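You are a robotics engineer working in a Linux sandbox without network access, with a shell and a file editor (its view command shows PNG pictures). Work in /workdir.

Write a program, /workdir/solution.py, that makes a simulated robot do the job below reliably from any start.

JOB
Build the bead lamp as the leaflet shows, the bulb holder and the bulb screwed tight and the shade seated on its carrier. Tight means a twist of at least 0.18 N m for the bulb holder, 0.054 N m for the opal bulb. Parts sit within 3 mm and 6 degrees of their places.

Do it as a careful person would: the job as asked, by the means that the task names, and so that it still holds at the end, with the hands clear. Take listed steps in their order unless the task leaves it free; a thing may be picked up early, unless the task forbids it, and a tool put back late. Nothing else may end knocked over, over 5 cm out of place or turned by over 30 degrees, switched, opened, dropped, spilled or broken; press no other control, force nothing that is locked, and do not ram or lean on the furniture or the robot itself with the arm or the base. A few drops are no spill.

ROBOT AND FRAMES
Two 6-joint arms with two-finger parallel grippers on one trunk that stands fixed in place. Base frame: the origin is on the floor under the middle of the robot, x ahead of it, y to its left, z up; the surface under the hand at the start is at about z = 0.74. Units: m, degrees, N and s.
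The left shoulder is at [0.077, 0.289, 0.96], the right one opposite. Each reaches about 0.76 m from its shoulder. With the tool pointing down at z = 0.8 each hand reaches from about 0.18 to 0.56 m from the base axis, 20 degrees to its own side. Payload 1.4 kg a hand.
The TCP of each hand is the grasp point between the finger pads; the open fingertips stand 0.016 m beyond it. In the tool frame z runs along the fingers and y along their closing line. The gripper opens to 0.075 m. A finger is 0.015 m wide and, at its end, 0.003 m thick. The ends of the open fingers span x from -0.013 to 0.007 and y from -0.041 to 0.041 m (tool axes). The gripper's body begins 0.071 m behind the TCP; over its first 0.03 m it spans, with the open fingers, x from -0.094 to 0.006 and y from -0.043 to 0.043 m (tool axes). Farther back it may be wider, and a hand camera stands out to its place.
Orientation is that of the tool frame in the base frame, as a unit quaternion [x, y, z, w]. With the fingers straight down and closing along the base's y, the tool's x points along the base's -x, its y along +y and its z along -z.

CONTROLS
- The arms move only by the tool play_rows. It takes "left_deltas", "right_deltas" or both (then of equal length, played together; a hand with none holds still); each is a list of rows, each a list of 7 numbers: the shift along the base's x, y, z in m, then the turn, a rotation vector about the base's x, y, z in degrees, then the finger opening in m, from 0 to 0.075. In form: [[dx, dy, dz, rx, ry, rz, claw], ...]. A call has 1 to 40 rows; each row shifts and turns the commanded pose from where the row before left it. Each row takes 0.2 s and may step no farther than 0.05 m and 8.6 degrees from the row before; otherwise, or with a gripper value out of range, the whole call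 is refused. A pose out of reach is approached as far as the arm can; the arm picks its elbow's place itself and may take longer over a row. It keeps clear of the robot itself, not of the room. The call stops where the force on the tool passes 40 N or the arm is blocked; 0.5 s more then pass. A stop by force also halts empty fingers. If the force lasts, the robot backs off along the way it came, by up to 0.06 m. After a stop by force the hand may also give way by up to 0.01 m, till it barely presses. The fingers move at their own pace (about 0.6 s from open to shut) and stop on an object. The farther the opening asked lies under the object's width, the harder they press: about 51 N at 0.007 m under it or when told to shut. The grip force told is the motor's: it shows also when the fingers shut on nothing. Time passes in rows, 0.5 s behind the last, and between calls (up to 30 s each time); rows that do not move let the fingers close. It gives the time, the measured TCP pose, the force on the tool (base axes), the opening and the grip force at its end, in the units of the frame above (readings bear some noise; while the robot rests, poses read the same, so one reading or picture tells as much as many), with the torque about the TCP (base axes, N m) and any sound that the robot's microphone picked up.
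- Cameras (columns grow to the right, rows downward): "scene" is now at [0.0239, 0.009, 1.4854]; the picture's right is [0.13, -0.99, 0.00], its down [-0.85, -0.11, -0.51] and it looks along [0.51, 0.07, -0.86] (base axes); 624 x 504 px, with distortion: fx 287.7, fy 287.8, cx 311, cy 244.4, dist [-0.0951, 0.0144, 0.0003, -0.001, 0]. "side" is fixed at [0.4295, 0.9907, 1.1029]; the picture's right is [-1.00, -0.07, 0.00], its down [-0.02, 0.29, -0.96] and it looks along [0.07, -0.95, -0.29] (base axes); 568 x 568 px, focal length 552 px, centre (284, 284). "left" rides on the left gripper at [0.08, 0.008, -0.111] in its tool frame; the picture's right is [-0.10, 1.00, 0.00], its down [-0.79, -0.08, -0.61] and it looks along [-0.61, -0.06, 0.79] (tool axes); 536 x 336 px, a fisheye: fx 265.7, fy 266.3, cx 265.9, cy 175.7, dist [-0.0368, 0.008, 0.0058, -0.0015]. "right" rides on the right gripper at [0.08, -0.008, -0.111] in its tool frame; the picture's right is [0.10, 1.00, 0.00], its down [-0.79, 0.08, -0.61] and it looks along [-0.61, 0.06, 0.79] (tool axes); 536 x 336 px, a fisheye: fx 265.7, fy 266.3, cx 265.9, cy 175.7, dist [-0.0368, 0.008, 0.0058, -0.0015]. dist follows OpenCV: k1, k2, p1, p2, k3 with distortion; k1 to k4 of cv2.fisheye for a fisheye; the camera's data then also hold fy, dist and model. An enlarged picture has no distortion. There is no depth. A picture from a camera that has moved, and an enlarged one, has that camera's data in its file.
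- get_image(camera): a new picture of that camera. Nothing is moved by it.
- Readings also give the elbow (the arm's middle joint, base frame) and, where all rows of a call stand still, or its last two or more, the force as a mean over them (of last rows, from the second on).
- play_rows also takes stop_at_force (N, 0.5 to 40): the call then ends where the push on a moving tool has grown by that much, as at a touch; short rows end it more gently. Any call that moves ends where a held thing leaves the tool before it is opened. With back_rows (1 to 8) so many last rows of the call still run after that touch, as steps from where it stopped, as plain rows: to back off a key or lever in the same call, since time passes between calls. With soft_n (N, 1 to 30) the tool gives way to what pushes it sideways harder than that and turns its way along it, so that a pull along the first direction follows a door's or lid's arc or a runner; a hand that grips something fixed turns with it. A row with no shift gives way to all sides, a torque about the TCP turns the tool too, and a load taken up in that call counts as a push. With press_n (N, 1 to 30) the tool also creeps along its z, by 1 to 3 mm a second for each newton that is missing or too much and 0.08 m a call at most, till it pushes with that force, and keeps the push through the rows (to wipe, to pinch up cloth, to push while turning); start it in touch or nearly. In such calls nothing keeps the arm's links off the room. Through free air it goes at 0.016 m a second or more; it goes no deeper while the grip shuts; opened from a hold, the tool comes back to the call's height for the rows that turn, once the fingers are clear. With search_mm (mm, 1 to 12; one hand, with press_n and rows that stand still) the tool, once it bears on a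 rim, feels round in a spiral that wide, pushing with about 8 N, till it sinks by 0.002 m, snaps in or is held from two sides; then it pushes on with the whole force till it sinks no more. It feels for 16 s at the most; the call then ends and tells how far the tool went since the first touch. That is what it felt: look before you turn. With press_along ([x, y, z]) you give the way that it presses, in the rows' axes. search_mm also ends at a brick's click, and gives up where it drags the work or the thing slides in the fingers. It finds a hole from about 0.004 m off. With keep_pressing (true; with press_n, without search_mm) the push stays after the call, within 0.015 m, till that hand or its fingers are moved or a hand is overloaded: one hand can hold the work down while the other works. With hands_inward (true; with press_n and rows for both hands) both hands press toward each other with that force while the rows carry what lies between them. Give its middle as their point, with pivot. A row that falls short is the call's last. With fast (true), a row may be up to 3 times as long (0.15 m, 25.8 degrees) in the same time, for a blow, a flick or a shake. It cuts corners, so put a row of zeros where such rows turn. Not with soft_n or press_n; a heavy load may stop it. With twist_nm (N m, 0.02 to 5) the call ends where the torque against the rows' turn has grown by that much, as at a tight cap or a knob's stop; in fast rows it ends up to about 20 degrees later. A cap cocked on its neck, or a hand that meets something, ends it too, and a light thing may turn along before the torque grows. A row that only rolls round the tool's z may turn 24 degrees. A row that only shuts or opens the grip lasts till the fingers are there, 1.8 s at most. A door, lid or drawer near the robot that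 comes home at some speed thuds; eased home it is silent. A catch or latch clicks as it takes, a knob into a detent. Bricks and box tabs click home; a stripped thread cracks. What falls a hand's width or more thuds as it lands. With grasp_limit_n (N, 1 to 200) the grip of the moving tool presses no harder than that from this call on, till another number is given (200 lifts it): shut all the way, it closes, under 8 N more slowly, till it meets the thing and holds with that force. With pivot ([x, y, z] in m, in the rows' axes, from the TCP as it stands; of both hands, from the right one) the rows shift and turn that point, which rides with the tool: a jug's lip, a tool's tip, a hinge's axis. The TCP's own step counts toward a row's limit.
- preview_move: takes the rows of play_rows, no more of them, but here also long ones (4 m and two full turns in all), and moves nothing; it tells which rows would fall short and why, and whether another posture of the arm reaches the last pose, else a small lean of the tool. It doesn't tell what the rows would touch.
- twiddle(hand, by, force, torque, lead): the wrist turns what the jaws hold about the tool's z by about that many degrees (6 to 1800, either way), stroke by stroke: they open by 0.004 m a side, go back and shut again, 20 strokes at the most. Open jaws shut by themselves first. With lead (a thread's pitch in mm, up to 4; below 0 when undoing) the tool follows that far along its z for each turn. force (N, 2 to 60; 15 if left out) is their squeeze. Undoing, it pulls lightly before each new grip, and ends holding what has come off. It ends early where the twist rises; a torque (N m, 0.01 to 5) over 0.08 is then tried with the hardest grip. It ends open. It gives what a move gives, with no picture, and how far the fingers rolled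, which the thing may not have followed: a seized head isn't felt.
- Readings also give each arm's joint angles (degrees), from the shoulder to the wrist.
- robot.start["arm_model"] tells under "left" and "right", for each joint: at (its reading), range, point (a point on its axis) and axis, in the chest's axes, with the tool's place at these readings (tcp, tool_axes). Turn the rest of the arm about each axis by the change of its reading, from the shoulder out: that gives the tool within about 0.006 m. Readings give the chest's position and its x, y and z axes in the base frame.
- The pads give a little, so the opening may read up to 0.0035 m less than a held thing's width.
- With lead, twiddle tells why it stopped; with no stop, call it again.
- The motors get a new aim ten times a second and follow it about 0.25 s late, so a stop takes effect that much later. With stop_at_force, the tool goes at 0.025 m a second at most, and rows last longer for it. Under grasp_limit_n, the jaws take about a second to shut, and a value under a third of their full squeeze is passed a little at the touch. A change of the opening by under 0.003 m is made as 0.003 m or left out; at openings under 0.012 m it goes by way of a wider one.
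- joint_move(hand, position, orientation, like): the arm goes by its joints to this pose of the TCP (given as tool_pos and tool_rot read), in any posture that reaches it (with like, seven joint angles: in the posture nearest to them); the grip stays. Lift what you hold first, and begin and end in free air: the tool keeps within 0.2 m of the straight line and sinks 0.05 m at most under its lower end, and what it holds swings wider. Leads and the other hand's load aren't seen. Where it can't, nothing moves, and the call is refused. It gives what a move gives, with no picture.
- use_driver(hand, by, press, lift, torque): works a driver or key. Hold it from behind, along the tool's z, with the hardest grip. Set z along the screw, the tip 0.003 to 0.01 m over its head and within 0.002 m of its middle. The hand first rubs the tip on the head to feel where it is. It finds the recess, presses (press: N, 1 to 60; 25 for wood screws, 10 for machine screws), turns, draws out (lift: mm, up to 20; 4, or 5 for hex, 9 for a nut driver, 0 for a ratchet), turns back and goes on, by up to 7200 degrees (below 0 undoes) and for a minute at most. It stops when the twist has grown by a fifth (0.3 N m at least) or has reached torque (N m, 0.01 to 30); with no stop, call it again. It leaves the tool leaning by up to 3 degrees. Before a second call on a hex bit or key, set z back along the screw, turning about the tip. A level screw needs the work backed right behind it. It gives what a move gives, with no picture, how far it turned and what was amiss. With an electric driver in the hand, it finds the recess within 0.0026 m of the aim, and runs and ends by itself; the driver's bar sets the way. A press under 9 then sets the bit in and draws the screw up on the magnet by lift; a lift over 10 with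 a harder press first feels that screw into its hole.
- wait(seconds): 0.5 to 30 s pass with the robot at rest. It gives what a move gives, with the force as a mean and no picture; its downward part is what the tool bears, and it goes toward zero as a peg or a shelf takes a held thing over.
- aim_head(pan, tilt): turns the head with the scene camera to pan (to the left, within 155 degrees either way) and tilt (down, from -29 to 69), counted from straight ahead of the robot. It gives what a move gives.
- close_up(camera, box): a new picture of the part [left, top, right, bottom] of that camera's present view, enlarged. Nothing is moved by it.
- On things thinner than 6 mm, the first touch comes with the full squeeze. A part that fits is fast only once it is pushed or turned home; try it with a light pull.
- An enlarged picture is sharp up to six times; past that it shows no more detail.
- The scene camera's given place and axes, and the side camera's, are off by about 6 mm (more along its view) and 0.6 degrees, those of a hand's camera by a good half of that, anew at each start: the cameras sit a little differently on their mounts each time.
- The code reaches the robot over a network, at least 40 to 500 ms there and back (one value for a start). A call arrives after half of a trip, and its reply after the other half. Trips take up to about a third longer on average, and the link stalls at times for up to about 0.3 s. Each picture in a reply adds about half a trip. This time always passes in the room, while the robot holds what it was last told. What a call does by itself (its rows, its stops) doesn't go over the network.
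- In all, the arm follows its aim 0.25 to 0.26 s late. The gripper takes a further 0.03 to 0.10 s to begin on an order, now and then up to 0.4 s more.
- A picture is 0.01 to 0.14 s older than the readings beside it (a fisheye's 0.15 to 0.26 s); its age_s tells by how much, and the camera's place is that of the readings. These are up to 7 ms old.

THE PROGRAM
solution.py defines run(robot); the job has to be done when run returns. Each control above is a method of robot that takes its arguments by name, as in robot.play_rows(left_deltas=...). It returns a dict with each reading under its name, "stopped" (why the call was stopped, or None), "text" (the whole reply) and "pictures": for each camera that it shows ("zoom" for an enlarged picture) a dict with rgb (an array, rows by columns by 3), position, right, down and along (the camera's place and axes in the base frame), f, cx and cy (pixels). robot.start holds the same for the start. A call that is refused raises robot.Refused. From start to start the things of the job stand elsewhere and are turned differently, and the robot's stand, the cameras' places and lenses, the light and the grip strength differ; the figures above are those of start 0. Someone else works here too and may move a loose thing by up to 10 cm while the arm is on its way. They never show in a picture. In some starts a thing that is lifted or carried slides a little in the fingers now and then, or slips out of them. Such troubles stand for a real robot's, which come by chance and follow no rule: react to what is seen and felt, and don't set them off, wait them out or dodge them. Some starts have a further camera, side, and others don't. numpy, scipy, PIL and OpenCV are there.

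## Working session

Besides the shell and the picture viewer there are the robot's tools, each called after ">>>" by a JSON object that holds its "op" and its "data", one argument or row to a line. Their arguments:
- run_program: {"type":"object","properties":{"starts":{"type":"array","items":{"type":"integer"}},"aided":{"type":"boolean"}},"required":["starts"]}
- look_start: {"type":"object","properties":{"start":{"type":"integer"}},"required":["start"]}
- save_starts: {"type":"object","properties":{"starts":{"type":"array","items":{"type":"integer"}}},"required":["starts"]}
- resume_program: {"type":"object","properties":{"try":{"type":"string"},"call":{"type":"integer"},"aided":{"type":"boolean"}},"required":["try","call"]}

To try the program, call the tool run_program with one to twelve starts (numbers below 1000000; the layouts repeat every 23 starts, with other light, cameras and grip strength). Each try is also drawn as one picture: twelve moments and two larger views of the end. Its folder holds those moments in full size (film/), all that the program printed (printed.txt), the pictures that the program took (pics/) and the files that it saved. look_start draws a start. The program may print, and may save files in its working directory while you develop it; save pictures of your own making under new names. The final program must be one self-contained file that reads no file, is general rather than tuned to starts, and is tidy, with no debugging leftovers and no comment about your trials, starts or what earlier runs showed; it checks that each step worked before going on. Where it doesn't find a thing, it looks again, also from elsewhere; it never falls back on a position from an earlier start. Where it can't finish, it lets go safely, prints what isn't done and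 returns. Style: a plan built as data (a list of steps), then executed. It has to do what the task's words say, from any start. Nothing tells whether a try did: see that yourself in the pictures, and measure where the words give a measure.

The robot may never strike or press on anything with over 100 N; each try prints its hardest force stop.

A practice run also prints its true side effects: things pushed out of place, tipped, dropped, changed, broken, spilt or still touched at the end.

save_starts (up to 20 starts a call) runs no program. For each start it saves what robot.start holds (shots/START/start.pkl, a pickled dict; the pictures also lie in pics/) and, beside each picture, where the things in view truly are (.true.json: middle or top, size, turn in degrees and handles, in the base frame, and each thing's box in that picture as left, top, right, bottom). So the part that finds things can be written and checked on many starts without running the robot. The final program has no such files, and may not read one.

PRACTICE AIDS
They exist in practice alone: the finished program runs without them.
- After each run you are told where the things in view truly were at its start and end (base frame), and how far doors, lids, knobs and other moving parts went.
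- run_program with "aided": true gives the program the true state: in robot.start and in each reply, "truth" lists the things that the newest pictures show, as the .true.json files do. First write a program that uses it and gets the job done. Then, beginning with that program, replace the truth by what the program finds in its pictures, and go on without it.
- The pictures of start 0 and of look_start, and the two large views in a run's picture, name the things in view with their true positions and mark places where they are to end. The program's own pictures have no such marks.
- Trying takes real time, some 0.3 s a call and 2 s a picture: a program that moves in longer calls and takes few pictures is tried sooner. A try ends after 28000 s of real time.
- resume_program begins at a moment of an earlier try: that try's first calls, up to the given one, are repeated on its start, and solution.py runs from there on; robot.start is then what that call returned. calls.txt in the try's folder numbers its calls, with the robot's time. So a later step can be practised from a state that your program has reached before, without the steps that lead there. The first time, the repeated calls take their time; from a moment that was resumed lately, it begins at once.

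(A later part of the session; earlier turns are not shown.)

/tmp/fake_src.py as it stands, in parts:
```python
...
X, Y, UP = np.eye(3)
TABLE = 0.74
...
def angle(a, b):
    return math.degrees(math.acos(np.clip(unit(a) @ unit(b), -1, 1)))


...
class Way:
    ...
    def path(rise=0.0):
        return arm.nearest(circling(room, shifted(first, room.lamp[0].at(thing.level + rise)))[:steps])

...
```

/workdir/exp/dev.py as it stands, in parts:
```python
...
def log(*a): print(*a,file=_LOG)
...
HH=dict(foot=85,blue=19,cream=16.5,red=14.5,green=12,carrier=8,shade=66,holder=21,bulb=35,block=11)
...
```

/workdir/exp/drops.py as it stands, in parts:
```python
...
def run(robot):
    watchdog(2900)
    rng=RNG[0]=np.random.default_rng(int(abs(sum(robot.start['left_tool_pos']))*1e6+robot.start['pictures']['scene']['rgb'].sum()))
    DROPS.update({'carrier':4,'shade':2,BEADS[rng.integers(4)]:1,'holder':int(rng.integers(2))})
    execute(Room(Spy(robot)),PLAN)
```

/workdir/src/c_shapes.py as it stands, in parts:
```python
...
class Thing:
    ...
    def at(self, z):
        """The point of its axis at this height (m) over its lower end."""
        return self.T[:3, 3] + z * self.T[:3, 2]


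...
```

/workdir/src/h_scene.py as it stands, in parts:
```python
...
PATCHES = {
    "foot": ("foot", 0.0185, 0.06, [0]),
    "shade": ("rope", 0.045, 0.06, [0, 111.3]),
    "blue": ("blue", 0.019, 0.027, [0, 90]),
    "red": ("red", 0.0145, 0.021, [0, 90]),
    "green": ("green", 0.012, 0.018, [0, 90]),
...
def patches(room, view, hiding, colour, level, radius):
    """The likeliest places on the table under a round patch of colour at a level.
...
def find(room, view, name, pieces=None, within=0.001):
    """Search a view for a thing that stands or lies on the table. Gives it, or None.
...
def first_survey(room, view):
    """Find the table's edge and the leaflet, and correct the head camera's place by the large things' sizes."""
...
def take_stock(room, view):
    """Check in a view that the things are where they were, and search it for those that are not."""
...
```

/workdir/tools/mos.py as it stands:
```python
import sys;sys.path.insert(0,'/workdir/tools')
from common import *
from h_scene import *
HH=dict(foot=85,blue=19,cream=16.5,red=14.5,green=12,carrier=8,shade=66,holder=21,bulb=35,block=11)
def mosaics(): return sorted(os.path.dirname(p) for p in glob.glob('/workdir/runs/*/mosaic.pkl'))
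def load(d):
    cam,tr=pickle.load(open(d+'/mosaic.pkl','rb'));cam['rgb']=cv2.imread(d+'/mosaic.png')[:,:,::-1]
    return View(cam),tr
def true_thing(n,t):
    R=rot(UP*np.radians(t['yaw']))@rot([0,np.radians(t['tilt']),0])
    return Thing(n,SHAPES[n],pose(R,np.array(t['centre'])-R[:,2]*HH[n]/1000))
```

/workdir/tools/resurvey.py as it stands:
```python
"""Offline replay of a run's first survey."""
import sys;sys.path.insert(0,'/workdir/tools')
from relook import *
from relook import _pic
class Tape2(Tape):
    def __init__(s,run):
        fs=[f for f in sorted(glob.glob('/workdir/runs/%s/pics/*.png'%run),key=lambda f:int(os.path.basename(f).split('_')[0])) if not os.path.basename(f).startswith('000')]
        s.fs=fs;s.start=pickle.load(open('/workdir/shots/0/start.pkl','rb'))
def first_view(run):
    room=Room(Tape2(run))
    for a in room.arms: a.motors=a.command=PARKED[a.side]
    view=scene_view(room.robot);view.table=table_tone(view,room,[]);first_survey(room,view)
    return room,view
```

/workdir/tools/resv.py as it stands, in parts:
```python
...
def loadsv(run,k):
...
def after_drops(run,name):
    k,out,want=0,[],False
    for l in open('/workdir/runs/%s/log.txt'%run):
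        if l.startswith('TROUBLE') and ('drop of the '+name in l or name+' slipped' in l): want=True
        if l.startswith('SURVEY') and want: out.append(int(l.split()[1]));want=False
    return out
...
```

```bash
cd /workdir; ls runs | tail -40; ls runs/042_start103 | head -20; cat tools/relook.py | head -60; cat exp/dev.py | head -80
```

```text
039_start104
039_start106
039_start116
039_start119
039_start149
039_start169
039_start170
039_start90
040_start104
040_start105
040_start106
040_start116
040_start119
040_start127
040_start149
040_start159
040_start162
040_start169
040_start170
040_start90
041_start100
041_start103
041_start110
041_start118
041_start120
041_start125
041_start136
041_start159
042_start101
042_start102
042_start103
042_start107
042_start108
042_start109
042_start111
042_start112
042_start114
042_start115
042_start117
042_start121
blue.pkl
calls.txt
carrier.pkl
cream.pkl
film
film.png
foot.pkl
green.pkl
lag.txt
log.txt
look001.jpg
look001.pkl
look002.jpg
look002.pkl
look003.jpg
look003.pkl
look004.jpg
look004.pkl
look005.jpg
look005.pkl
"""Offline replay of logged looks."""
import sys,os,time,pickle,glob,re,json
os.environ['OMP_NUM_THREADS']='1';os.environ['OPENBLAS_NUM_THREADS']='1'
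import numpy as np
_src='\n'.join(re.sub(r'^from [a-z]_\w+ import \*\n','',open(f).read(),flags=re.M) for f in sorted(glob.glob(os.environ.get('SRC','/workdir/src')+'/[a-z]_*.py')))
exec(compile(_src,'src','exec'));cv2.setNumThreads(1)
np.set_printoptions(precision=1,suppress=True,linewidth=170)
MM=np.array([1e3,1e3,1e3,57.3,57.3,57.3])
HH=dict(foot=85,blue=19,cream=16.5,red=14.5,green=12,carrier=8,shade=66,holder=21,bulb=35,block=11)
def _pic(f):
    d=json.load(open(f[:-4]+'.json'));d['rgb']=cv2.imread(f)[:,:,::-1];return d
class Tape:
    def __init__(s,run,n):
        fs=[f for f in sorted(glob.glob('/workdir/runs/%s/pics/*.png'%run),key=lambda f:int(os.path.basename(f).split('_')[0])) if not os.path.basename(f).startswith('000')]
        s.fs=fs[sum(int(l.split()[0])<=n and l.split()[3] in('get_image','close_up') for l in open('/workdir/runs/%s/calls.txt'%run)):]
        s.start=pickle.load(open('/workdir/runs/%s/foot.pkl'%run,'rb'))['start']
    def get_image(s,camera):
        while not s.fs[0].endswith('_%s.png'%camera): s.fs.pop(0)
        return dict(pictures={camera:_pic(s.fs.pop(0))})
    def close_up(s,camera,box):
        assert 'zoom' in s.fs[0],s.fs[0]
        return dict(pictures={'zoom':_pic(s.fs.pop(0))})
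def load(run,k):
    d=pickle.load(open('/workdir/runs/%s/look%03d.pkl'%(run,k),'rb'));room=Room(Tape(run,d['n']))
    room.things={n:Thing(n,SHAPES[n],T) for n,T in d['things'].items()};room.lamp=[room.things[n] for n in d['lamp']];room.front=d['front'];room.head=d['head']
    for n,t in room.things.items(): t.doubt,t.tight,t.perched=d['doubts'][n],n in d.get('tight',[]),n in d.get('perched',[])
    room.fixtures+=[Thing('leaflet',[Piece(p,None)],T) for p,T in d['fixtures']]
    for a,s in zip(room.arms,d['arms']):
        a.model.x,a.model.P=s.pop('x'),s.pop('P');h=s.pop('held');a.__dict__.update(s);a.held=room.things[h] if h else None
    arms=[a for s in d['sides'] for a in room.arms if a.side==s]
    return room,arms,[room.things[x] if isinstance(x,str) else x for x in d['args']],d['truth']
LAST=[None];_match=match
def match(room,eyes,*a,**k):
    r=_match(room,eyes,*a,**k);LAST[0]=eyes,r[1];return r
def draw(v,things,only=None,crop=None):
    im=(255*(v.rgb[:,:,::-1]/255.)**0.8).astype(np.uint8).copy();k=1
    if crop is not None:
        uv=v.project(apply(crop.T,crop.dots));c=(uv.min(0)+uv.max(0))/2;h=0.65*(uv.max(0)-uv.min(0)).max();k=200/h
        M=np.array([[k,0,200-k*c[0]],[0,k,200-k*c[1]]]);im=cv2.warpAffine(im,M,(400,400),flags=cv2.INTER_CUBIC)
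    for t in things:
        if t.name=='hand' or only and t is not only: continue
        P,uv,nr,col=outline(v,t,things)
        if len(P)<1: continue
        gain=v.f/np.linalg.norm(P.mean(0)-v.T[:3,3]);o,q=snap(v,uv,nr,col,max(2.5,0.0006*gain),gain,0.7*(t.name in BEADS))
        for p,oo,qq in zip(uv,o,q):
            if crop is not None: p=M@np.r_[p,1]
            cv2.circle(im,tuple(int(x) for x in (p*16)),18,(0,255,0) if qq>0.3 else (0,0,255) if qq<0.1 else (0,200,255),-1,cv2.LINE_AA,4)
    return im
def err(room,t,tr):
    """Estimate less truth, against the foot if it is seen."""
    if t.name not in tr: return np.full(3,np.nan)
    e=t.at(HH[t.name]/1e3)-np.array(tr[t.name]['centre'])
    if 'foot' in tr and t.name!='foot': e=e-(room.things['foot'].at(0.085)-tr['foot']['centre'])
    return 1e3*e
def relook(run,k,show=False,crop=True):
    room,arms,args,tr=load(run,k);t=args[0] if args else None;g0=arms[0].grip;T0=t.T if t else None;t0=time.time()
    r=look(room,arms,*args);ims=None
    if show:
        eyes,ev=LAST[0];ims=[draw(e.views[-1],ev,crop=t if crop else None) for e in eyes]
    line='%s %d %s %.2f'%(run,k,t.name[:3],r.get(t,-1))+(' grip %s'%(gap(g0,arms[0].grip)*MM) if arms[0].held else ' moved %s'%(gap(T0,t.T)*MM))+' err %s tilt %.1f/%s %.1fs'%(err(room,t,tr),angle(t.axis,UP),tr.get(t.name,{}).get('tilt'),time.time()-t0)
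import pickle as _pk, time as _time
NAMES={'weighted lamp foot':'foot','blue lamp bead':'blue','cream lamp bead':'cream','red lamp bead':'red','green lamp bead':'green','brass shade carrier':'carrier','coiled rope shade':'shade','bulb holder':'holder','opal bulb':'bulb','drilled bulb block':'block'}
np.set_printoptions(precision=2,suppress=True,linewidth=170)
_LOG=open('log.txt','w',buffering=1)
def log(*a): print(*a,file=_LOG)
MM=np.array([1e3,1e3,1e3,57.3,57.3,57.3])
def draw_view(v,things):
    im=v.rgb[:,:,::-1].copy()
    for t in things:
        for p in outline(v,t,things)[1]: cv2.circle(im,tuple(int(x) for x in (p*16)),14,(0,255,0),-1,cv2.LINE_AA,4)
    return im
class Spy:
    """logs every call"""
    def __init__(s,robot):
        s._r=robot;s.start=robot.start;s.Refused=robot.Refused;s.n=0;s.truth={};s.last=robot.start;s.note(robot.start)
    def note(s,r):
        for t in r.get('truth') or []:
            if t['name'] in NAMES: s.truth[NAMES[t['name']]]=t
    def __getattr__(s,name):
        f=getattr(s._r,name)
        def g(**k):
            r=f(**k);s.n+=1;s.note(r)
            if 't' in r: s.last=r
            if name not in('get_image','close_up'):
                side='left' if 'left_deltas' in k or k.get('hand')=='left' else 'right'
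                opts={a:b for a,b in k.items() if 'deltas' not in a}
                extra=[l for l in r['text'].split('\n') if l and not l.startswith(('t:','left_','right_','chest','head pan','left joints','right joints'))]
                log('  #%d t=%.1f %s %s%d'%(s.n,r.get('t',0),name[:4],side[0],len(k.get(side+'_deltas',[]))),opts or '',r.get(side+'_tool_pos'),'F',r.get(side+'_force'),'M',r.get(side+'_moment'),r.get(side+'_opening'),r.get(side+'_gripper_force'),r['stopped'] or '',' | '.join(extra)[:400])
            return r
        return g
_look,_match=look,match
_count=[0];_last=[None]
def match(room,eyes,*a,**k):
    r=_match(room,eyes,*a,**k);_last[0]=eyes,r[1];return r
HH=dict(foot=85,blue=19,cream=16.5,red=14.5,green=12,carrier=8,shade=66,holder=21,bulb=35,block=11)
def true_note(room,arm):
    t=arm.held or (room.lamp[-1] if room.lamp else None);tr=room.robot.truth
    if t is None or not room.lamp or np.linalg.norm(off_axis(room,t))>0.03: return ''
    s='| %s off %s lev %.1f tilt %.1f'%(t.name[:3],(1e3*off_axis(room,t)[:2]).round(1).tolist(),1e3*t.level,angle(t.axis,UP))
    if t.name in tr and 'foot' in tr:
        d=1e3*(np.array(tr[t.name]['centre'])-tr['foot']['centre']);e=1e3*(t.at(HH[t.name]/1e3)-room.lamp[0].at(0.085))
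        s+=' ERR %s tilt %s yaw %s/%s ft %s'%((e-d).round(1).tolist(),tr[t.name].get('tilt'),tr[t.name].get('yaw'),tr['foot'].get('yaw'),tr['foot'].get('tilt'))
    return s
def look(room,arms,*a,**k):
    T0=[x.T for x in arms];t0=_time.process_time()
    old={n:t.centre for n,t in room.things.items()};g0=arms[0].grip
    st=_pk.loads(_pk.dumps(state(room)));st.update(doubts={n:t.doubt for n,t in room.things.items()},sides=[x.side for x in arms],args=[x.name if isinstance(x,Thing) else x for x in a])
    r=_look(room,arms,*a,**k);_count[0]+=1
    st['truth']=room.robot.truth;_pk.dump(st,open('look%03d.pkl'%_count[0],'wb'))
    log('look%d'%_count[0],' '.join('%s %s'%(x.side[0],(gap(T,x.T)*MM).round(1).tolist()) for x,T in zip(arms,T0)),' '.join('%s%.0f'%(t.name[:3],100*s) for t,s in r.items()),
        'grip %s'%(gap(g0,arms[0].grip)*MM).round(1).tolist() if arms[0].held is not None else '',
        {n[:3]:(1e3*(t.centre-old[n])).round(1).tolist() for n,t in room.things.items() if np.linalg.norm(t.centre-old[n])>0.0012 and t not in room.lamp[1:] and t is not arms[0].held} or '','%.1fs'%(_time.process_time()-t0),true_note(room,arms[0]))
    eyes,ev=_last[0];ims=[draw_view(v,ev) for e in eyes for v in e.views];h=max(i.shape[0] for i in ims)
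    cv2.imwrite('look%03d.jpg'%_count[0],np.hstack([np.pad(i,((0,h-i.shape[0]),(0,0),(0,0))) for i in ims]))
    return r
_survey=survey;_sc=[0]
def survey(room):
    t0=_time.process_time();st=_pk.loads(_pk.dumps(state(room)));v=_survey(room);_sc[0]+=1
    _pk.dump(dict(st,truth=room.robot.truth,rgb=v.rgb,T=v.T,f=v.f,centre=v.centre,table=v.table),open('survey%d.pkl'%_sc[0],'wb'))
    log('TRUTH',{n:t['centre']+[t.get('tilt')] for n,t in room.robot.truth.items() if n=='foot' or n not in room.things or room.things[n] not in room.lamp})
    log('SURVEY',_sc[0],'front %.3f'%room.front,{n:t.centre.round(3).tolist()+[round(angle(t.axis,UP))]+['P']*t.perched for n,t in room.things.items() if t not in room.lamp[1:]},'%.1fs'%(_time.process_time()-t0))
    cv2.imwrite('survey%d.jpg'%_sc[0],draw_view(v,list(room.things.values())))
    return v
def state(room):
    return dict(n=room.robot.n,things={n:t.T for n,t in room.things.items()},lamp=[t.name for t in room.lamp],tight=[t.name for t in room.lamp if t.tight],perched=[t.name for t in room.things.values() if t.perched],front=room.front,head=room.head,fixtures=[(t.pieces[0].points,t.T) for t in room.fixtures[1:]],
      arms=[dict({k:v for k,v in a.__dict__.items() if k not in('robot','model','held')},x=a.model.x,P=a.model.P,held=a.held and a.held.name) for a in room.arms])
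def save(room,name):
    d=dict(state(room),start={k:v for k,v in room.robot.start.items() if k!='truth'} if name in('foot',) else None)
    _pk.dump(d,open(name+'.pkl','wb'));log('SAVED',name,room.robot.n)
def restore(robot,run,name):
    robot=Spy(robot);d=_pk.load(open('/workdir/runs/%s/%s.pkl'%(run,name),'rb'));robot.n=d['n']
    robot.start=d.get('start') or _pk.load(open('/workdir/shots/6/start.pkl','rb'));room=Room(robot)
    room.things={n:Thing(n,SHAPES[n],T) for n,T in d['things'].items()};room.lamp=[room.things[n] for n in d['lamp']];room.front=d['front'];room.head=d.get('head')
    for t in room.things.values(): t.doubt,t.tight=0.001,t.name in d.get('tight',[])
    room.fixtures+=[Thing('leaflet',[Piece(p,None)],T) for p,T in d.get('fixtures',[])]
    for a,s in zip(room.arms,d['arms']):
        a.model.x,a.model.P=s.pop('x'),s.pop('P');h=s.pop('held');a.__dict__.update(s);a.held=room.things[h] if h else None
    return room
def lag(arm): return np.degrees(arm.command-arm.motors-arm.bias)
_follow=Arm.follow
```

```bash
cd /workdir; cat > /tmp/first.py <<'EOF'
import sys;sys.path.insert(0,'/workdir/tools')
from resv import *
def one(run):
    room,v,tr=loadsv(run,1);room.things={};room.lamp=[];room.head=None;room.fixtures=room.fixtures[:1];t0=time.time()
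    first_survey(room,v);v.T=room.head;take_stock(room,v)
    bad=[]
    for n in PATCHES:
        if n not in room.things: bad.append(n+' MISSING'+('' if n in tr else '(unseen)'));continue
        t=room.things[n]
        if n in tr:
            e=1e3*(t.at(HH[n]/1e3)-np.array(tr[n]['centre']))
            if np.linalg.norm(e)>14 or t.perched or abs(angle(t.axis,UP)-(tr[n].get('tilt') or 0))>10: bad.append('%s err %s P%d tilt %.0f/%s'%(n,e,t.perched,angle(t.axis,UP),tr[n].get('tilt')))
    return '%s %.0fs %s'%(run,time.time()-t0,bad)
import multiprocessing as mp
runs={}
for r in sorted(glob.glob('/workdir/runs/03[6-9]*')+glob.glob('/workdir/runs/04*')):
    if os.path.exists(r+'/survey1.pkl') and os.path.exists(r+'/foot.pkl'): runs[int(r.split('start')[1])]=os.path.basename(r)
print(len(runs),len({k%23 for k in runs}))
for s in mp.Pool(2).imap(one,list(runs.values())): print(s,flush=True)
EOF
timeout 560 python3 /tmp/first.py
```

```text
12 12
042_start101 10s []
042_start102 10s []
042_start103 9s []
042_start107 9s []
042_start108 10s []
042_start109 9s ['bulb err [-12.9   7.9   1.3] P0 tilt 71/71']
042_start111 8s []
042_start112 9s ['green err [-13.5   3.9  -0. ] P0 tilt 0/0', 'carrier err [-14.1   2.5  -0. ] P0 tilt 0/0']
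042_start114 9s []
042_start115 11s []
042_start117 10s []
042_start121 9s []
```

```bash
cd /workdir; cat tools/tsurvey.py | head -40; ls runs/*/mosaic.pkl | wc -l; ls -d runs/031*; ls runs/031_start60/pics | head -20
```

```text
import sys;sys.path.insert(0,'/workdir/tools')
from mos import *
import time
class F: pass
def fake_room(s):
    f=F();f.start=startof(s%23);room=Room(f)
    for a in room.arms: a.motors=PARKED[a.side]
    return room
def surveyed(d):
    v,tr=load(d);room=fake_room(int(d.split('start')[-1]))
    v.table=table_tone(v,room,[]);first_survey(room,v);take_stock(room,v);return room,v,tr
if __name__=='__main__':
  for d in mosaics()[int(sys.argv[1]):int(sys.argv[2])]:
    t0=time.time();room,v,tr=surveyed(d);t1=time.time()
    N=[n for n in room.things if n in tr]
    E=np.array([(room.things[n].at(HH[n]/1000)-tr[n]['centre'])[:2]*1e3 for n in N]);P=np.array([tr[n]['centre'][:2] for n in N]);P=P-P.mean(0);m=E.mean(0)
    E=E-m;w=(P[:,0]*E[:,1]-P[:,1]*E[:,0]).sum()/(P**2).sum();e=np.linalg.norm(E-w*np.c_[-P[:,1],P[:,0]],axis=1)
    print(d[-12:],'%.3f %.1fs'%(room.front,t1-t0),'missing',[n for n in PATCHES if n not in room.things],'mean',m.round(0),'worst',N[e.argmax()],e.max().round(1),'tilt',[(n,round(angle(room.things[n].axis,UP)),tr[n]['tilt']) for n in N if abs(angle(room.things[n].axis,UP)-tr[n]['tilt'])>4])
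    pickle.dump(({n:t.T for n,t in room.things.items()},room.front,room.fixtures[1:]),open('/workdir/shots/layout%d.pkl'%(int(d.split('start')[-1])%23),'wb'))
0
runs/031_start60
runs/031_start61
runs/031_start62
runs/031_start63
runs/031_start64
runs/031_start65
runs/031_start66
runs/031_start67
runs/031_start68
runs/031_start69
runs/031_start70
runs/031_start71
000_left.json
000_left.png
000_right.json
000_right.png
000_scene.json
000_scene.png
000_side.json
000_side.png
001_right.json
001_right.png
002_left.json
002_left.png
010_scene.json
010_scene.png
011_zoom.json
011_zoom.png
012_zoom.json
012_zoom.png
013_zoom.json
013_zoom.pngls: cannot access 'runs/*/mosaic.pkl': No such file or directory
```

```bash
cd /workdir; cat > /tmp/first2.py <<'EOF'
import sys;sys.path.insert(0,'/workdir/tools')
from resurvey import *
def one(run):
    t0=time.time()
    try:
        room,v=first_view(run);v.T=room.head;take_stock(room,v)
    except Exception as e: return '%s EXC %r'%(run,e)
    s=int(run.split('start')[1])
    f=glob.glob('/workdir/shots/%d/*scene.true.json'%(s%23))+glob.glob('/workdir/shots/%d/pics/*scene.true.json'%(s%23))
    out=' '.join('%s:%.0f'%(n[:3],angle(room.things[n].axis,UP)) if n in room.things else n+':MISSING' for n in PATCHES)
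    old=[l for l in open('/workdir/runs/%s/log.txt'%run) if l.startswith('SURVEY')][:1] if os.path.exists('/workdir/runs/%s/log.txt'%run) else []
    d=''
    if old:
        o=eval(old[0][old[0].index('{'):old[0].rindex('}')+1])
        d=[(n,round(1e3*np.linalg.norm(room.things[n].centre-o[n][:3]))) for n in o if n in room.things and np.linalg.norm(room.things[n].centre-o[n][:3])>0.004]+[n+' new' for n in room.things if n not in o]
    return '%s L%d %.0fs %s %s'%(run,s%23,time.time()-t0,out,d)
import multiprocessing as mp
runs={}
for r in sorted(glob.glob('/workdir/runs/03[2-9]*')+glob.glob('/workdir/runs/040*')):
    if os.path.exists(r+'/foot.pkl') and os.path.exists(r+'/pics/011_zoom.png'): runs[int(r.split('start')[1])]=os.path.basename(r)
print(len(runs),len({k%23 for k in runs}))
L=list(runs.values())[:46]
for s in mp.Pool(2).imap(one,L): print(s,flush=True)
EOF
timeout 400 python3 /tmp/first2.py
```

```text
32 21
032_start65 L19 11s foo:0 shade:MISSING blu:0 red:0 gre:0 blo:0 bul:71 cre:0 hol:90 car:0 []
032_start66 L20 9s foo:0 sha:0 blu:0 red:0 gre:0 blo:0 bul:71 cre:0 hol:90 car:0 []
032_start72 L3 9s foo:0 sha:0 blu:0 red:0 gre:0 blo:0 bul:71 cre:0 hol:90 car:0 []
033_start73 L4 9s foo:0 sha:0 blu:0 red:0 gre:0 blo:0 bul:71 cre:0 hol:90 car:0 []
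032_start74 L5 10s foo:0 sha:0 blu:0 red:0 gre:0 blo:0 bul:71 cre:0 hol:90 car:0 []
032_start75 L6 10s foo:0 sha:0 blu:0 red:0 gre:0 blo:0 bul:71 cre:0 hol:90 car:0 []
032_start76 L7 10s foo:0 sha:0 blu:0 red:0 gre:0 blo:0 bul:71 cre:0 hol:90 car:0 []
033_start77 L8 9s foo:0 sha:0 blu:0 red:0 gre:0 blo:0 bul:71 cre:0 hol:90 car:0 []
032_start78 L9 10s foo:0 sha:0 blu:0 red:0 gre:0 blo:0 bul:71 cre:0 hol:90 car:0 []
033_start79 L10 10s foo:0 sha:0 blu:0 red:0 gre:0 blo:0 bul:71 cre:0 hol:90 car:0 []
032_start80 L11 13s foo:0 sha:0 blu:0 red:0 gre:0 blo:0 bul:71 cre:0 hol:90 car:0 []
032_start82 L13 10s foo:0 sha:0 blu:0 red:0 gre:0 blo:0 bul:71 cre:0 hol:90 car:0 []
033_start83 L14 10s foo:0 sha:0 blu:0 red:0 gre:0 blo:0 bul:71 cre:0 hol:90 car:0 []
033_start84 L15 10s foo:0 sha:0 blu:0 red:0 gre:0 blo:0 bul:71 cre:0 hol:90 car:0 []
033_start85 L16 10s foo:0 sha:0 blu:0 red:0 gre:0 blo:0 bul:102 cre:0 hol:90 car:0 []
033_start86 L17 10s foo:0 sha:0 blu:0 red:0 gre:0 blo:0 bul:71 cre:0 hol:90 car:0 []
033_start87 L18 10s foo:0 sha:0 blu:0 red:0 gre:0 blo:0 bul:71 cre:0 hol:90 car:0 []
033_start88 L19 12s foo:0 shade:MISSING blu:0 red:0 gre:0 blo:0 bul:71 cre:0 hol:90 car:0 []
033_start89 L20 10s foo:0 sha:0 blu:0 red:0 gre:0 blo:0 bul:71 cre:0 hol:90 car:0 []
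040_start90 L21 8s foo:0 sha:0 blu:0 red:0 gre:0 blo:0 bul:71 cre:0 hol:90 car:0 ['bulb new', 'cream new']
033_start91 L22 9s foo:0 sha:0 blu:0 red:0 gre:0 blo:0 bul:71 cre:0 hol:90 car:0 []
040_start104 L12 12s foo:0 sha:0 blu:0 red:0 gre:0 blo:0 bul:71 cream:MISSING hol:90 car:0 ['bulb new']
040_start105 L13 9s foo:0 sha:0 blu:0 red:0 gre:0 blo:0 bul:71 cre:0 hol:90 car:0 ['bulb new', 'cream new']
040_start106 L14 10s foo:0 sha:0 blu:0 red:0 gre:0 blo:0 bul:71 cre:0 hol:90 car:0 ['bulb new', 'cream new']
040_start116 L1 10s foo:0 sha:0 blu:0 red:0 gre:0 blo:0 bul:102 cre:0 hol:90 car:0 ['bulb new', 'cream new']
040_start119 L4 9s foo:0 sha:0 blu:0 red:0 gre:0 blo:0 bul:71 cre:0 hol:90 car:0 ['bulb new', 'cream new']
040_start127 L12 9s foo:0 sha:0 blu:0 red:0 gre:0 blo:0 bul:71 cre:0 hol:90 car:0 ['bulb new', 'cream new']
040_start149 L11 11s foo:0 sha:0 blu:0 red:0 gre:0 blo:0 bul:71 cre:0 hol:90 car:0 ['bulb new', 'cream new']
040_start159 L21 10s foo:0 sha:0 blu:0 red:0 gre:0 blo:0 bul:71 cre:0 hol:90 car:0 ['bulb new', 'cream new']
040_start162 L1 10s foo:0 sha:0 blu:0 red:0 gre:0 blo:0 bul:102 cre:0 hol:90 car:0 ['bulb new', 'cream new']
040_start169 L8 9s foo:0 sha:0 blu:0 red:0 gre:0 blo:0 bul:71 cre:0 hol:90 car:0 ['bulb new', 'cream new']
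040_start170 L9 9s foo:0 sha:0 blu:0 red:0 gre:0 blo:0 bul:71 cre:0 hol:90 car:0 ['bulb new', 'cream new']
```

```bash
cd /workdir; grep -m1 SURVEY runs/032_start65/log.txt;  grep -m1 SURVEY runs/033_start88/log.txt; grep -m1 SURVEY runs/040_start104/log.txt; cat > /tmp/first3.py <<'EOF'
import sys;sys.path.insert(0,'/workdir/tools')
from resurvey import *
for run in sys.argv[1:]:
    room,v=first_view(run);v.T=room.head;take_stock(room,v)
    print(run,' '.join('%s:%.0f'%(n[:3],angle(room.things[n].axis,UP)) if n in room.things else n+':MISSING' for n in PATCHES))
    cv2.imwrite('/workdir/view/a.png',v.rgb[:,:,::-1])
EOF
rm -f view/a.png; SRC=/tmp/keep/src_041 python3 /tmp/first3.py 040_start104 032_start65 033_start88
```

```text
SURVEY 1 front 0.212 {'foot': [0.487, 0.048, 0.825, 0], 'shade': [0.267, -0.199, 0.806, 0], 'blue': [0.269, 0.139, 0.759, 0], 'red': [0.37, 0.18, 0.754, 0], 'green': [0.528, 0.197, 0.752, 0], 'block': [0.47, -0.13, 0.751, 0], 'bulb': [0.553, -0.139, 0.758, 71], 'cream': [0.31, 0.316, 0.756, 0], 'holder': [0.309, -0.053, 0.753, 90], 'carrier': [0.376, 0.503, 0.748, 0]} 8.5s
SURVEY 1 front 0.208 {'foot': [0.478, 0.045, 0.825, 0], 'shade': [0.256, -0.201, 0.806, 0], 'blue': [0.26, 0.137, 0.759, 0], 'red': [0.362, 0.178, 0.754, 0], 'green': [0.519, 0.193, 0.752, 0], 'block': [0.46, -0.133, 0.751, 0], 'bulb': [0.543, -0.143, 0.758, 71], 'cream': [0.302, 0.313, 0.756, 0], 'holder': [0.3, -0.055, 0.753, 90], 'carrier': [0.369, 0.5, 0.748, 0]} 9.2s
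SURVEY 1 front 0.252 {'foot': [0.446, 0.136, 0.825, 0], 'shade': [0.499, -0.18, 0.806, 0], 'blue': [0.465, 0.279, 0.759, 0], 'red': [0.642, 0.217, 0.754, 0], 'green': [0.316, 0.165, 0.752, 0], 'block': [0.52, 0.023, 0.751, 0], 'holder': [0.558, 0.219, 0.753, 90], 'carrier': [0.538, 0.57, 0.748, 0]} 7.9s
040_start104 foo:0 sha:0 blu:0 red:0 gre:0 blo:0 bul:71 cream:MISSING hol:90 car:0
032_start65 foo:0 sha:0 blu:0 red:0 gre:0 blo:0 bul:71 cre:0 hol:90 car:0
033_start88 foo:0 sha:0 blu:0 red:0 gre:0 blo:0 bul:71 cre:0 hol:90 car:0
```

View /workdir/view/a.png

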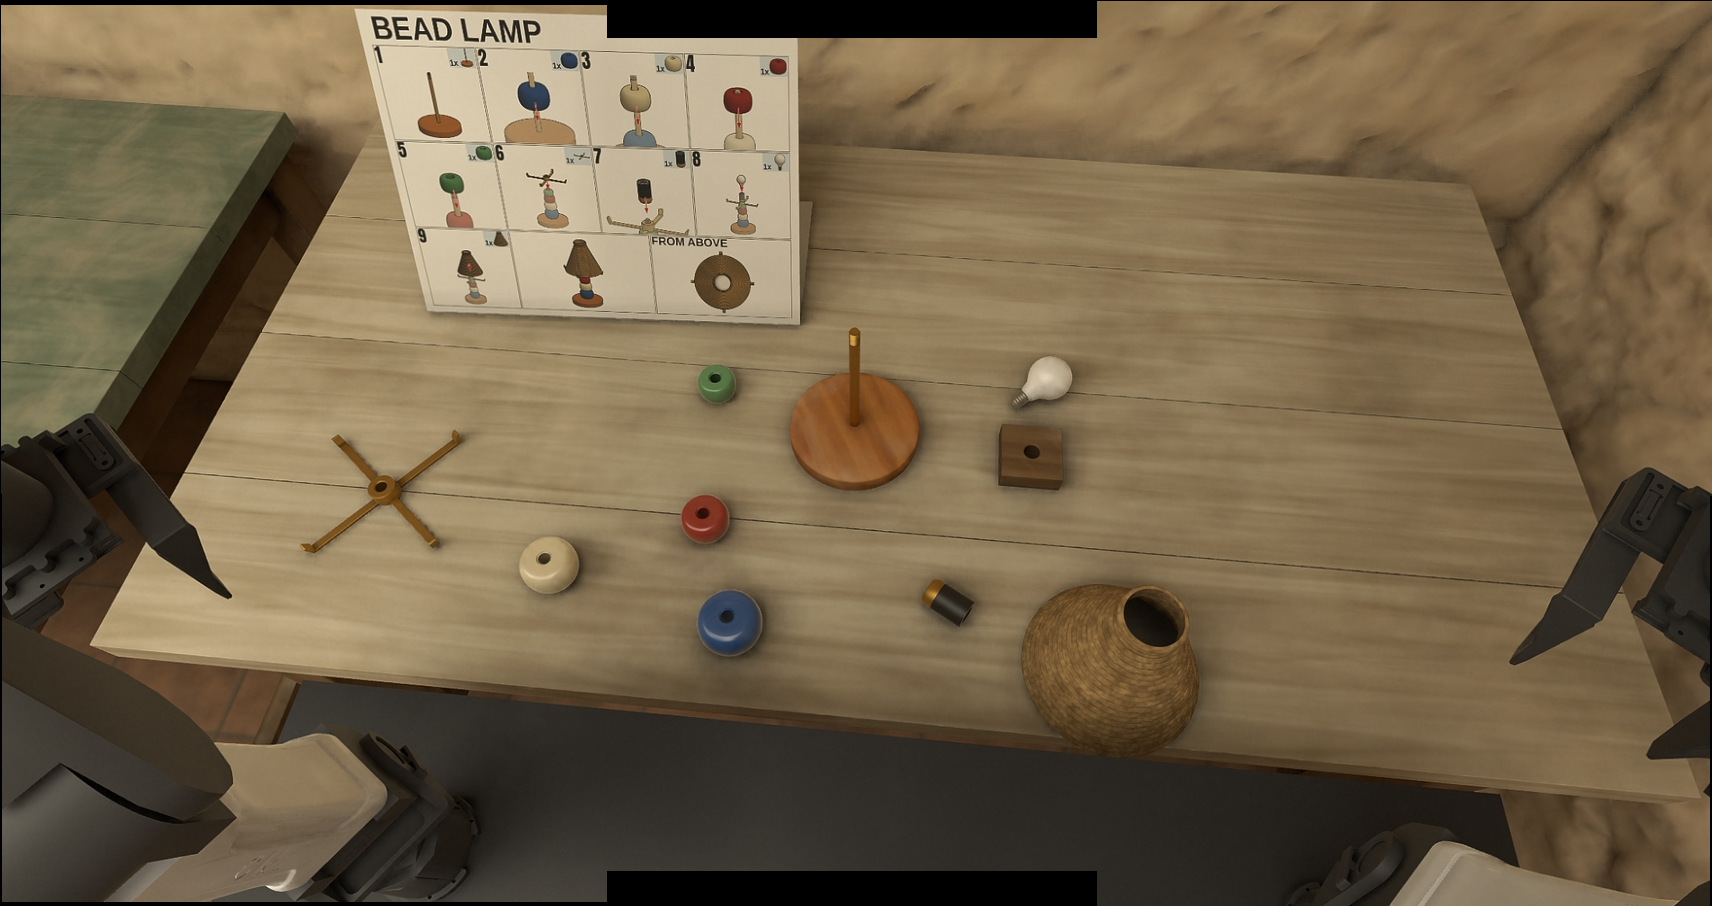

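```bash
cd /workdir; cat > /tmp/first4.py <<'EOF'
import sys;sys.path.insert(0,'/workdir/tools')
from resurvey import *
import relook
for run in sys.argv[1:]:
    room,v=first_view(run);v.T=room.head
    print(room.front,list(room.things))
    for h in (0.02,0.03,0.035,0.04,0.045):
        print(h,(patches(room,v,[],'rope',TABLE+h,0.06)*1e3)[:,:2].tolist())
        PATCHES['shade']=('rope',h,0.06,[0,111.3]);t=find(room,v,'shade');print('   ',t and t.centre*1e3)
EOF
python3 /tmp/first4.py 032_start65 033_start88
```

```text
0.21200000000000008 []
0.02 [[266.0000000000001, -169.9999999999996], [776.0000000000006, 758.0000000000013], [536.0000000000003, 758.0000000000013], [472.0000000000003, -135.99999999999957], [464.0000000000003, 48.0000000000006]]
    [ 266.7 -199.1  806. ]
0.03 [[262.0000000000001, -167.9999999999996], [772.0000000000006, 758.0000000000013], [468.0000000000003, -133.99999999999957], [458.0000000000003, 48.0000000000006], [532.0000000000003, 758.0000000000013]]
    [ 266.7 -199.1  806. ]
0.035 [[260.0000000000001, -165.9999999999996], [770.0000000000006, 758.0000000000013], [464.0000000000003, -133.99999999999957], [456.0000000000003, 48.0000000000006], [570.0000000000003, 734.0000000000013]]
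    [ 266.7 -199.1  806. ]
0.04 [[258.0000000000001, -165.9999999999996], [764.0000000000006, 758.0000000000013], [460.0000000000003, -133.99999999999957], [454.0000000000003, 48.0000000000006], [802.0000000000006, 90.00000000000064]]
    [ 266.7 -199.1  806. ]
0.045 [[256.0000000000001, -163.9999999999996], [764.0000000000006, 758.0000000000013], [458.0000000000003, 56.000000000000604], [458.0000000000003, -131.99999999999957], [798.0000000000006, 90.00000000000064]]
    None
0.20800000000000007 []
0.02 [[256.0000000000001, -171.9999999999996], [774.0000000000006, 758.0000000000013], [534.0000000000003, 758.0000000000013], [462.0000000000003, -137.99999999999957], [454.0000000000003, 44.0000000000006]]
    [ 256.2 -201.2  806. ]
0.03 [[252.0000000000001, -169.9999999999996], [768.0000000000006, 758.0000000000013], [458.0000000000003, -137.99999999999957], [450.0000000000003, 44.0000000000006], [528.0000000000003, 758.0000000000013]]
    [ 256.2 -201.2  806. ]
0.035 [[250.0000000000001, -167.9999999999996], [766.0000000000006, 758.0000000000013], [454.0000000000003, -135.99999999999957], [448.0000000000003, 46.0000000000006], [530.0000000000003, 680.0000000000011]]
    [ 256.2 -201.2  806. ]
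0.04 [[248.0000000000001, -167.9999999999996], [766.0000000000006, 758.0000000000013], [452.0000000000003, -135.99999999999957], [444.0000000000003, 44.0000000000006], [526.0000000000003, 674.0000000000011]]
    [ 256.2 -201.2  806. ]
0.045 [[246.0000000000001, -165.9999999999996], [766.0000000000006, 758.0000000000013], [750.0000000000006, 692.0000000000011], [442.0000000000003, 44.0000000000006], [450.0000000000003, -135.99999999999957]]
    None
```

```bash
cd /workdir; cat src/d_fit.py; cat /tmp/sh.py
```

```text
from c_shapes import *


def outline(view, thing, others=(), spacing=5.0, most=90):
    """Visible edge points of a thing: world points, pixels, outward normals, colour names."""
    M = inv(view.T) @ thing.T
    eye = inv(M)[:3, 3]
    found = []
    for piece in thing.pieces:
        if piece.colour is None or piece.facing is not None and piece.facing @ unit(eye - piece.middle) < 0.2:
            continue
        Pc = apply(M, piece.points)
        if Pc[:, 2].min() < 0.012:
            continue
        ring = cv2.convexHull((1000 * Pc[:, :2] / Pc[:, 2:]).astype(np.float32), returnPoints=False)[:, 0]
        ring = np.r_[ring, ring[0]]
        uv = view.pixels(Pc[ring])
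        length = np.r_[0, np.cumsum(np.linalg.norm(np.diff(uv, axis=0), axis=1) + 1e-9)]
        count = int(np.clip(length[-1] / spacing, 8, most))
        s = (np.arange(count) + 0.37) * length[-1] / count
        P, before, after = (np.stack([np.interp(s + d, length, piece.points[ring, k], period=length[-1])
                                      for k in range(3)], 1) for d in (0, -1.5, 1.5))
        tangent = view.pixels(apply(M, after)) - view.pixels(apply(M, before))
        normal = tangent[:, ::-1] * [1, -1] / (np.linalg.norm(tangent, axis=1, keepdims=True) + 1e-9)
        keep = view.inside(view.pixels(apply(M, P)), 4)
        for other in thing.pieces:
            if other is not piece and other.facing is None:
                mark = piece.facing is not None
                keep &= ~other.hides(eye, P + 0.002 * piece.facing if mark else P, -0.0001 if mark else 0.0004)
        found.append((P[keep], normal[keep], np.full(keep.sum(), piece.colour, object)))
    if not found:
        return np.zeros((0, 3)), np.zeros((0, 2)), np.zeros((0, 2)), np.zeros(0, object)
    P, normal, colour = (np.concatenate(part) for part in zip(*found))
    P = apply(thing.T, P)
    keep = np.ones(len(P), bool)
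    rays = P - view.T[:3, 3]
    rays /= np.linalg.norm(rays, axis=1, keepdims=True)
    for other in others:
        if other is thing:
            continue
        back = inv(other.T)
        for piece in other.pieces:
            if piece.facing is None:
                towards = apply(other.T, piece.middle) - view.T[:3, 3]
                near = keep & (towards @ towards - (rays @ towards) ** 2 < (piece.radius + 0.004) ** 2)
                if near.any():
                    margin = 0.0015 if piece.colour in ("robot", None) else 0.0005
                    keep[near] = ~piece.hides(apply(back, view.T[:3, 3]), apply(back, P[near]), margin)
    return P[keep], view.project(P[keep]), normal[keep], colour[keep]


def sample(image, uv):
    uv = uv.astype(np.float32)
    flat = uv.reshape(len(uv), -1, 2)
    out = cv2.remap(image, flat[..., 0], flat[..., 1], cv2.INTER_LINEAR, borderMode=cv2.BORDER_REPLICATE)
    return out.reshape(uv.shape[:-1] + image.shape[2:])


def snap(view, uv, normal, colour, reach, gain, gloss=0.0):
    """For each edge point: the offset (px) of the likeliest edge along its normal, and its quality.

    gain is the picture's scale (px per m) there. The thing's own colour
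    is looked for just inside the edge; with gloss it may mirror others."""
    inset = max(3, int(0.0017 * gain))
    half = int(reach) + inset + 4
    s = np.arange(-half, half + 1.0)
    tangent = normal[:, ::-1] * [1, -1]
    line = uv[:, None] + s[None, :, None] * normal[:, None]
    colours = np.mean([sample(view.image, line + k * tangent[:, None]) for k in (-2, -1, 0, 1, 2)], 0)
    slope = ndimage.gaussian_filter1d(colours, 1.0, axis=1, order=1)
    slope = slope / colours.mean(1, keepdims=True) @ TONES
    edge = np.where((colour == "hole")[:, None], slope[..., 0].clip(0), np.linalg.norm(slope, axis=2))
    within = view.tones(np.roll(ndimage.uniform_filter1d(colours, 3, axis=1), inset, axis=1))
    quality = edge / (edge + EDGE)
    for name in set(colour):
        quality[colour == name] *= likeness(within[colour == name], name).clip(gloss * (name != "hole"))
    peak = (edge >= np.roll(edge, 1, 1)) & (edge > np.roll(edge, -1, 1)) & (np.abs(s) <= reach + 0.5)
    best = np.argmax(peak * quality * np.exp(-0.5 * (s / reach) ** 2), 1).clip(1, 2 * half - 1)
    rows = np.arange(len(uv))
    a, b, c = (edge[rows, best + k] for k in (-1, 0, 1))
    offset = s[best] + np.clip(0.5 * (a - c) / np.minimum(a - 2 * b + c, -1e-9), -0.5, 0.5)
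    return offset, (peak * quality)[rows, best]


def slide(view, uv, normal, colour, reach):
    """The shift (px) of a whole outline that fits the picture best, and its score."""
    k = 1.5 ** max(0, math.ceil(math.log(reach / 20, 1.5)))
    n = int(reach / k) + 1
    size = (2 * n + 1, 2 * n + 1)
    total = np.zeros(size)
    step = max(1, len(uv) // 120)
    for p, d, name in zip(((uv + 0.5) / k - 0.5)[::step], normal[::step], colour[::step]):
        ex, ey = (cv2.getRectSubPix(view.map(k, kind), size, tuple(p)) for kind in "xy")
        across, along = (np.linalg.norm(ex * a + ey * b, axis=2) for a, b in (d, (-d[1], d[0])))
        edge = np.maximum(across - along, 0)
        total += edge / (edge + EDGE) * cv2.getRectSubPix(view.map(k, name), size, tuple(p - 2 * d))
    total /= len(uv[::step])
    gy, gx = np.mgrid[-n:n + 1, -n:n + 1]
    i = np.argmax(total * (1 - 0.15 * (gx * gx + gy * gy) / n ** 2))
    return np.array([gx.flat[i], gy.flat[i]]) * k, total.flat[i]


class Free:
    """Views and things that may shift and turn together about a point, with this covariance."""

    def __init__(self, members, point, cov):
        self.members, self.point, self.cov = members, np.array(point, float), cov
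        self.basis = np.linalg.cholesky(cov + 1e-14 * np.eye(6))
        self.x = np.zeros(6)

    def move(self, dx):
        self.x += dx
        step = self.basis @ dx
        for member in self.members:
            member.T = shifted(turned(member.T, rot(step[3:]), self.point), step[:3])
        self.point = self.point + step[:3]


def spread(shift, turn, axes=np.eye(3)):
    """The covariance of a pose that is unsure by so many m and degrees along the axes."""
    basis = np.kron(np.eye(2), axes) * np.r_[np.broadcast_to(shift, 3), np.radians(np.broadcast_to(turn, 3))]
    return basis @ basis.T


def edge_rows(view, thing, frees, P, normal):
    """How the edge points move along their normals (px) with each freedom."""
    uv = view.project(P)
    g = np.stack([((view.project(P + 1e-5 * e) - uv) * normal).sum(1) for e in np.eye(3)], 1) / 1e-5
    rows = []
    for free in frees:
        sign = any(m is thing for m in free.members) - any(m is view for m in free.members)
        rows.append(sign * np.c_[g, np.cross(P - free.point, g)] @ free.basis)
    return np.hstack(rows), np.linalg.norm(g, axis=1)


def fit(pairs, frees, others=(), search=0.0, reaches=(0.004, 0.002, 0.001, 0.0006)):
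    """Move the freedoms till each (view, thing) pair's outline lies on the picture's edges.

    With search (m), each outline is first slid to its best place that near. Gives for
    each pair the share of its outline that was met, and the number of its points."""
    for reach in ([search] if search else []) + list(reaches):
        sliding = search and reach == search
        J, swell, r, w, scale, spans = [], [], [], [], [], []
        for view, thing in pairs:
            P, uv, normal, colour = outline(view, thing, others)
            spans.append(len(P) if len(P) >= 8 else 0)
            if not spans[-1]:
                continue
            rows, gain = edge_rows(view, thing, frees, P, normal)
            gain = np.median(gain)
            blur = np.array([min(BLUR.get(name, 0.0) * gain, 2.5) for name in colour])
            if sliding:
                shift, score = slide(view, uv, normal, colour, reach * gain)
                offset, quality = normal @ shift, np.full(len(P), score)
                width = max(2.0, 0.15 * reach * gain)
            else:
                pixels = float(np.clip(reach * gain, 2.5, 40))
                gloss = 0.7 if thing.name in BEADS and view.f / gain < 0.18 else 0.0
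                offset, quality = snap(view, uv, normal, colour, pixels, gain, gloss)
                offset += 0.5 * blur * (thing.name in BEADS)
                width = pixels / 3
            noise = np.hypot(math.hypot(0.35, 0.00012 * gain), 0.7 * blur) * max(1.0, math.sqrt(len(P) / 25))
            J.append(rows)
            swell.append(np.c_[colour != "hole", 3 * (colour == "hole")] * math.hypot(0.2, 0.00025 * gain))
            r.append(offset)
            w.append(np.c_[quality, noise ** -2])
            scale.append(np.hypot(width, blur))
        if not J:
            return [(0.0, 0)] * len(pairs)
        J, r, w, scale = np.hstack([np.vstack(J), block_diag(*swell)]), np.concatenate(r), np.vstack(w), np.concatenate(scale)
        x = np.concatenate([free.x for free in frees] + [np.zeros(2 * len(swell))])
        dx = np.zeros(len(x))
        for widen in (8, 4, 2, 1, 1, 0.7) if sliding else (2, 1, 1, 0.7):
            weight = w[:, 0] ** 2 * w[:, 1] / (1 + ((r - J @ dx) / (scale * widen)) ** 2) ** 2
            H = (J.T * weight) @ J + np.eye(len(x))
            dx = np.linalg.solve(H, (J.T * weight) @ r - x)
        cov = np.linalg.inv(H)
        for i, free in enumerate(frees):
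            free.move(dx[6 * i:6 * i + 6])
            free.cov = free.basis @ cov[6 * i:6 * i + 6, 6 * i:6 * i + 6] @ free.basis.T
    met = (w[:, 0] > 0.3) & (np.abs(r - J @ dx) < np.maximum(1.2 * scale, 1.0))
    return [(float(part.mean()) if len(part) else 0.0, len(part)) for part in np.split(met, np.cumsum(spans)[:-1])]


def ranked(views, thing, poses, others, search, inertia=0.0):
    """The poses in the order of how well the thing's outline, slid by up to search (m), fits the views.

    With inertia, those that are turned least from its present pose are preferred."""
    scores, trial = -inertia * np.linalg.norm(rotvec(poses[:, :3, :3] @ thing.T[:3, :3].T), axis=1), copy.copy(thing)
    others = [other for other in others if other.name != thing.name]
    for view in views:
        gain = view.f / np.linalg.norm(apply(poses[0], thing.middle) - view.T[:3, 3])
        view = view.cut(apply(poses, thing.dots).reshape(-1, 3), 1.5 * search * gain + 12)
        for i, trial.T in enumerate(poses):
            P, uv, normal, colour = outline(view, trial, others, max(4.0, 0.003 * gain))
            if len(P) >= 10:
                scores[i] += (slide(view, uv, normal, colour, max(2.0, search * gain))[1] - 0.25) * len(P)
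    return poses[np.argsort(-scores)]
import sys;sys.path.insert(0,'/workdir/tools')
from resv import *
def job(a):
    run,k,name=a;room,v,tr=loadsv(run,k);room.things.pop(name,None);take_stock(room,v);room.things.pop(name,None)
    thing=Thing(name,SHAPES[name]);others=list(room.things.values());hiding=others+room.fixtures[1:]+[x.hand for x in room.arms];search=0.008+0.3*PATCHES[name][2];out={False:[],True:[]}
    for thing.perched,rested in candidates(room,v,thing,hiding):
        poses=possible(thing,rested,others)
        if not len(poses) or np.linalg.norm(poses[0,:2,3]-tr[name]['centre'][:2])>0.09: continue
        for thing.T in [poses[0],*ranked([v],thing,poses,hiding,search)[:3]]:
            sh,c=refine(v,thing,hiding,search);out[thing.perched].append(((sh-.5)*c,sh,c,angle(thing.axis,UP),np.linalg.norm(err(room,thing,tr))))
    return '%s %d true %s lev %.0f '%(run[9:],k,tr[name]['tilt'],1e3*(tr[name]['centre'][2]-TABLE))+' | '.join('%.2f/%d tilt %.0f err %.0f'%max(o)[1:] if o else '-' for o in out.values())
import multiprocessing as mp
name=sys.argv[1];jobs=[(os.path.basename(r),k,name) for r in sorted(glob.glob('/workdir/runs/042*')) for k in after_drops(os.path.basename(r),name)]
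for s in mp.Pool(2).map(job,jobs): print(s)
```

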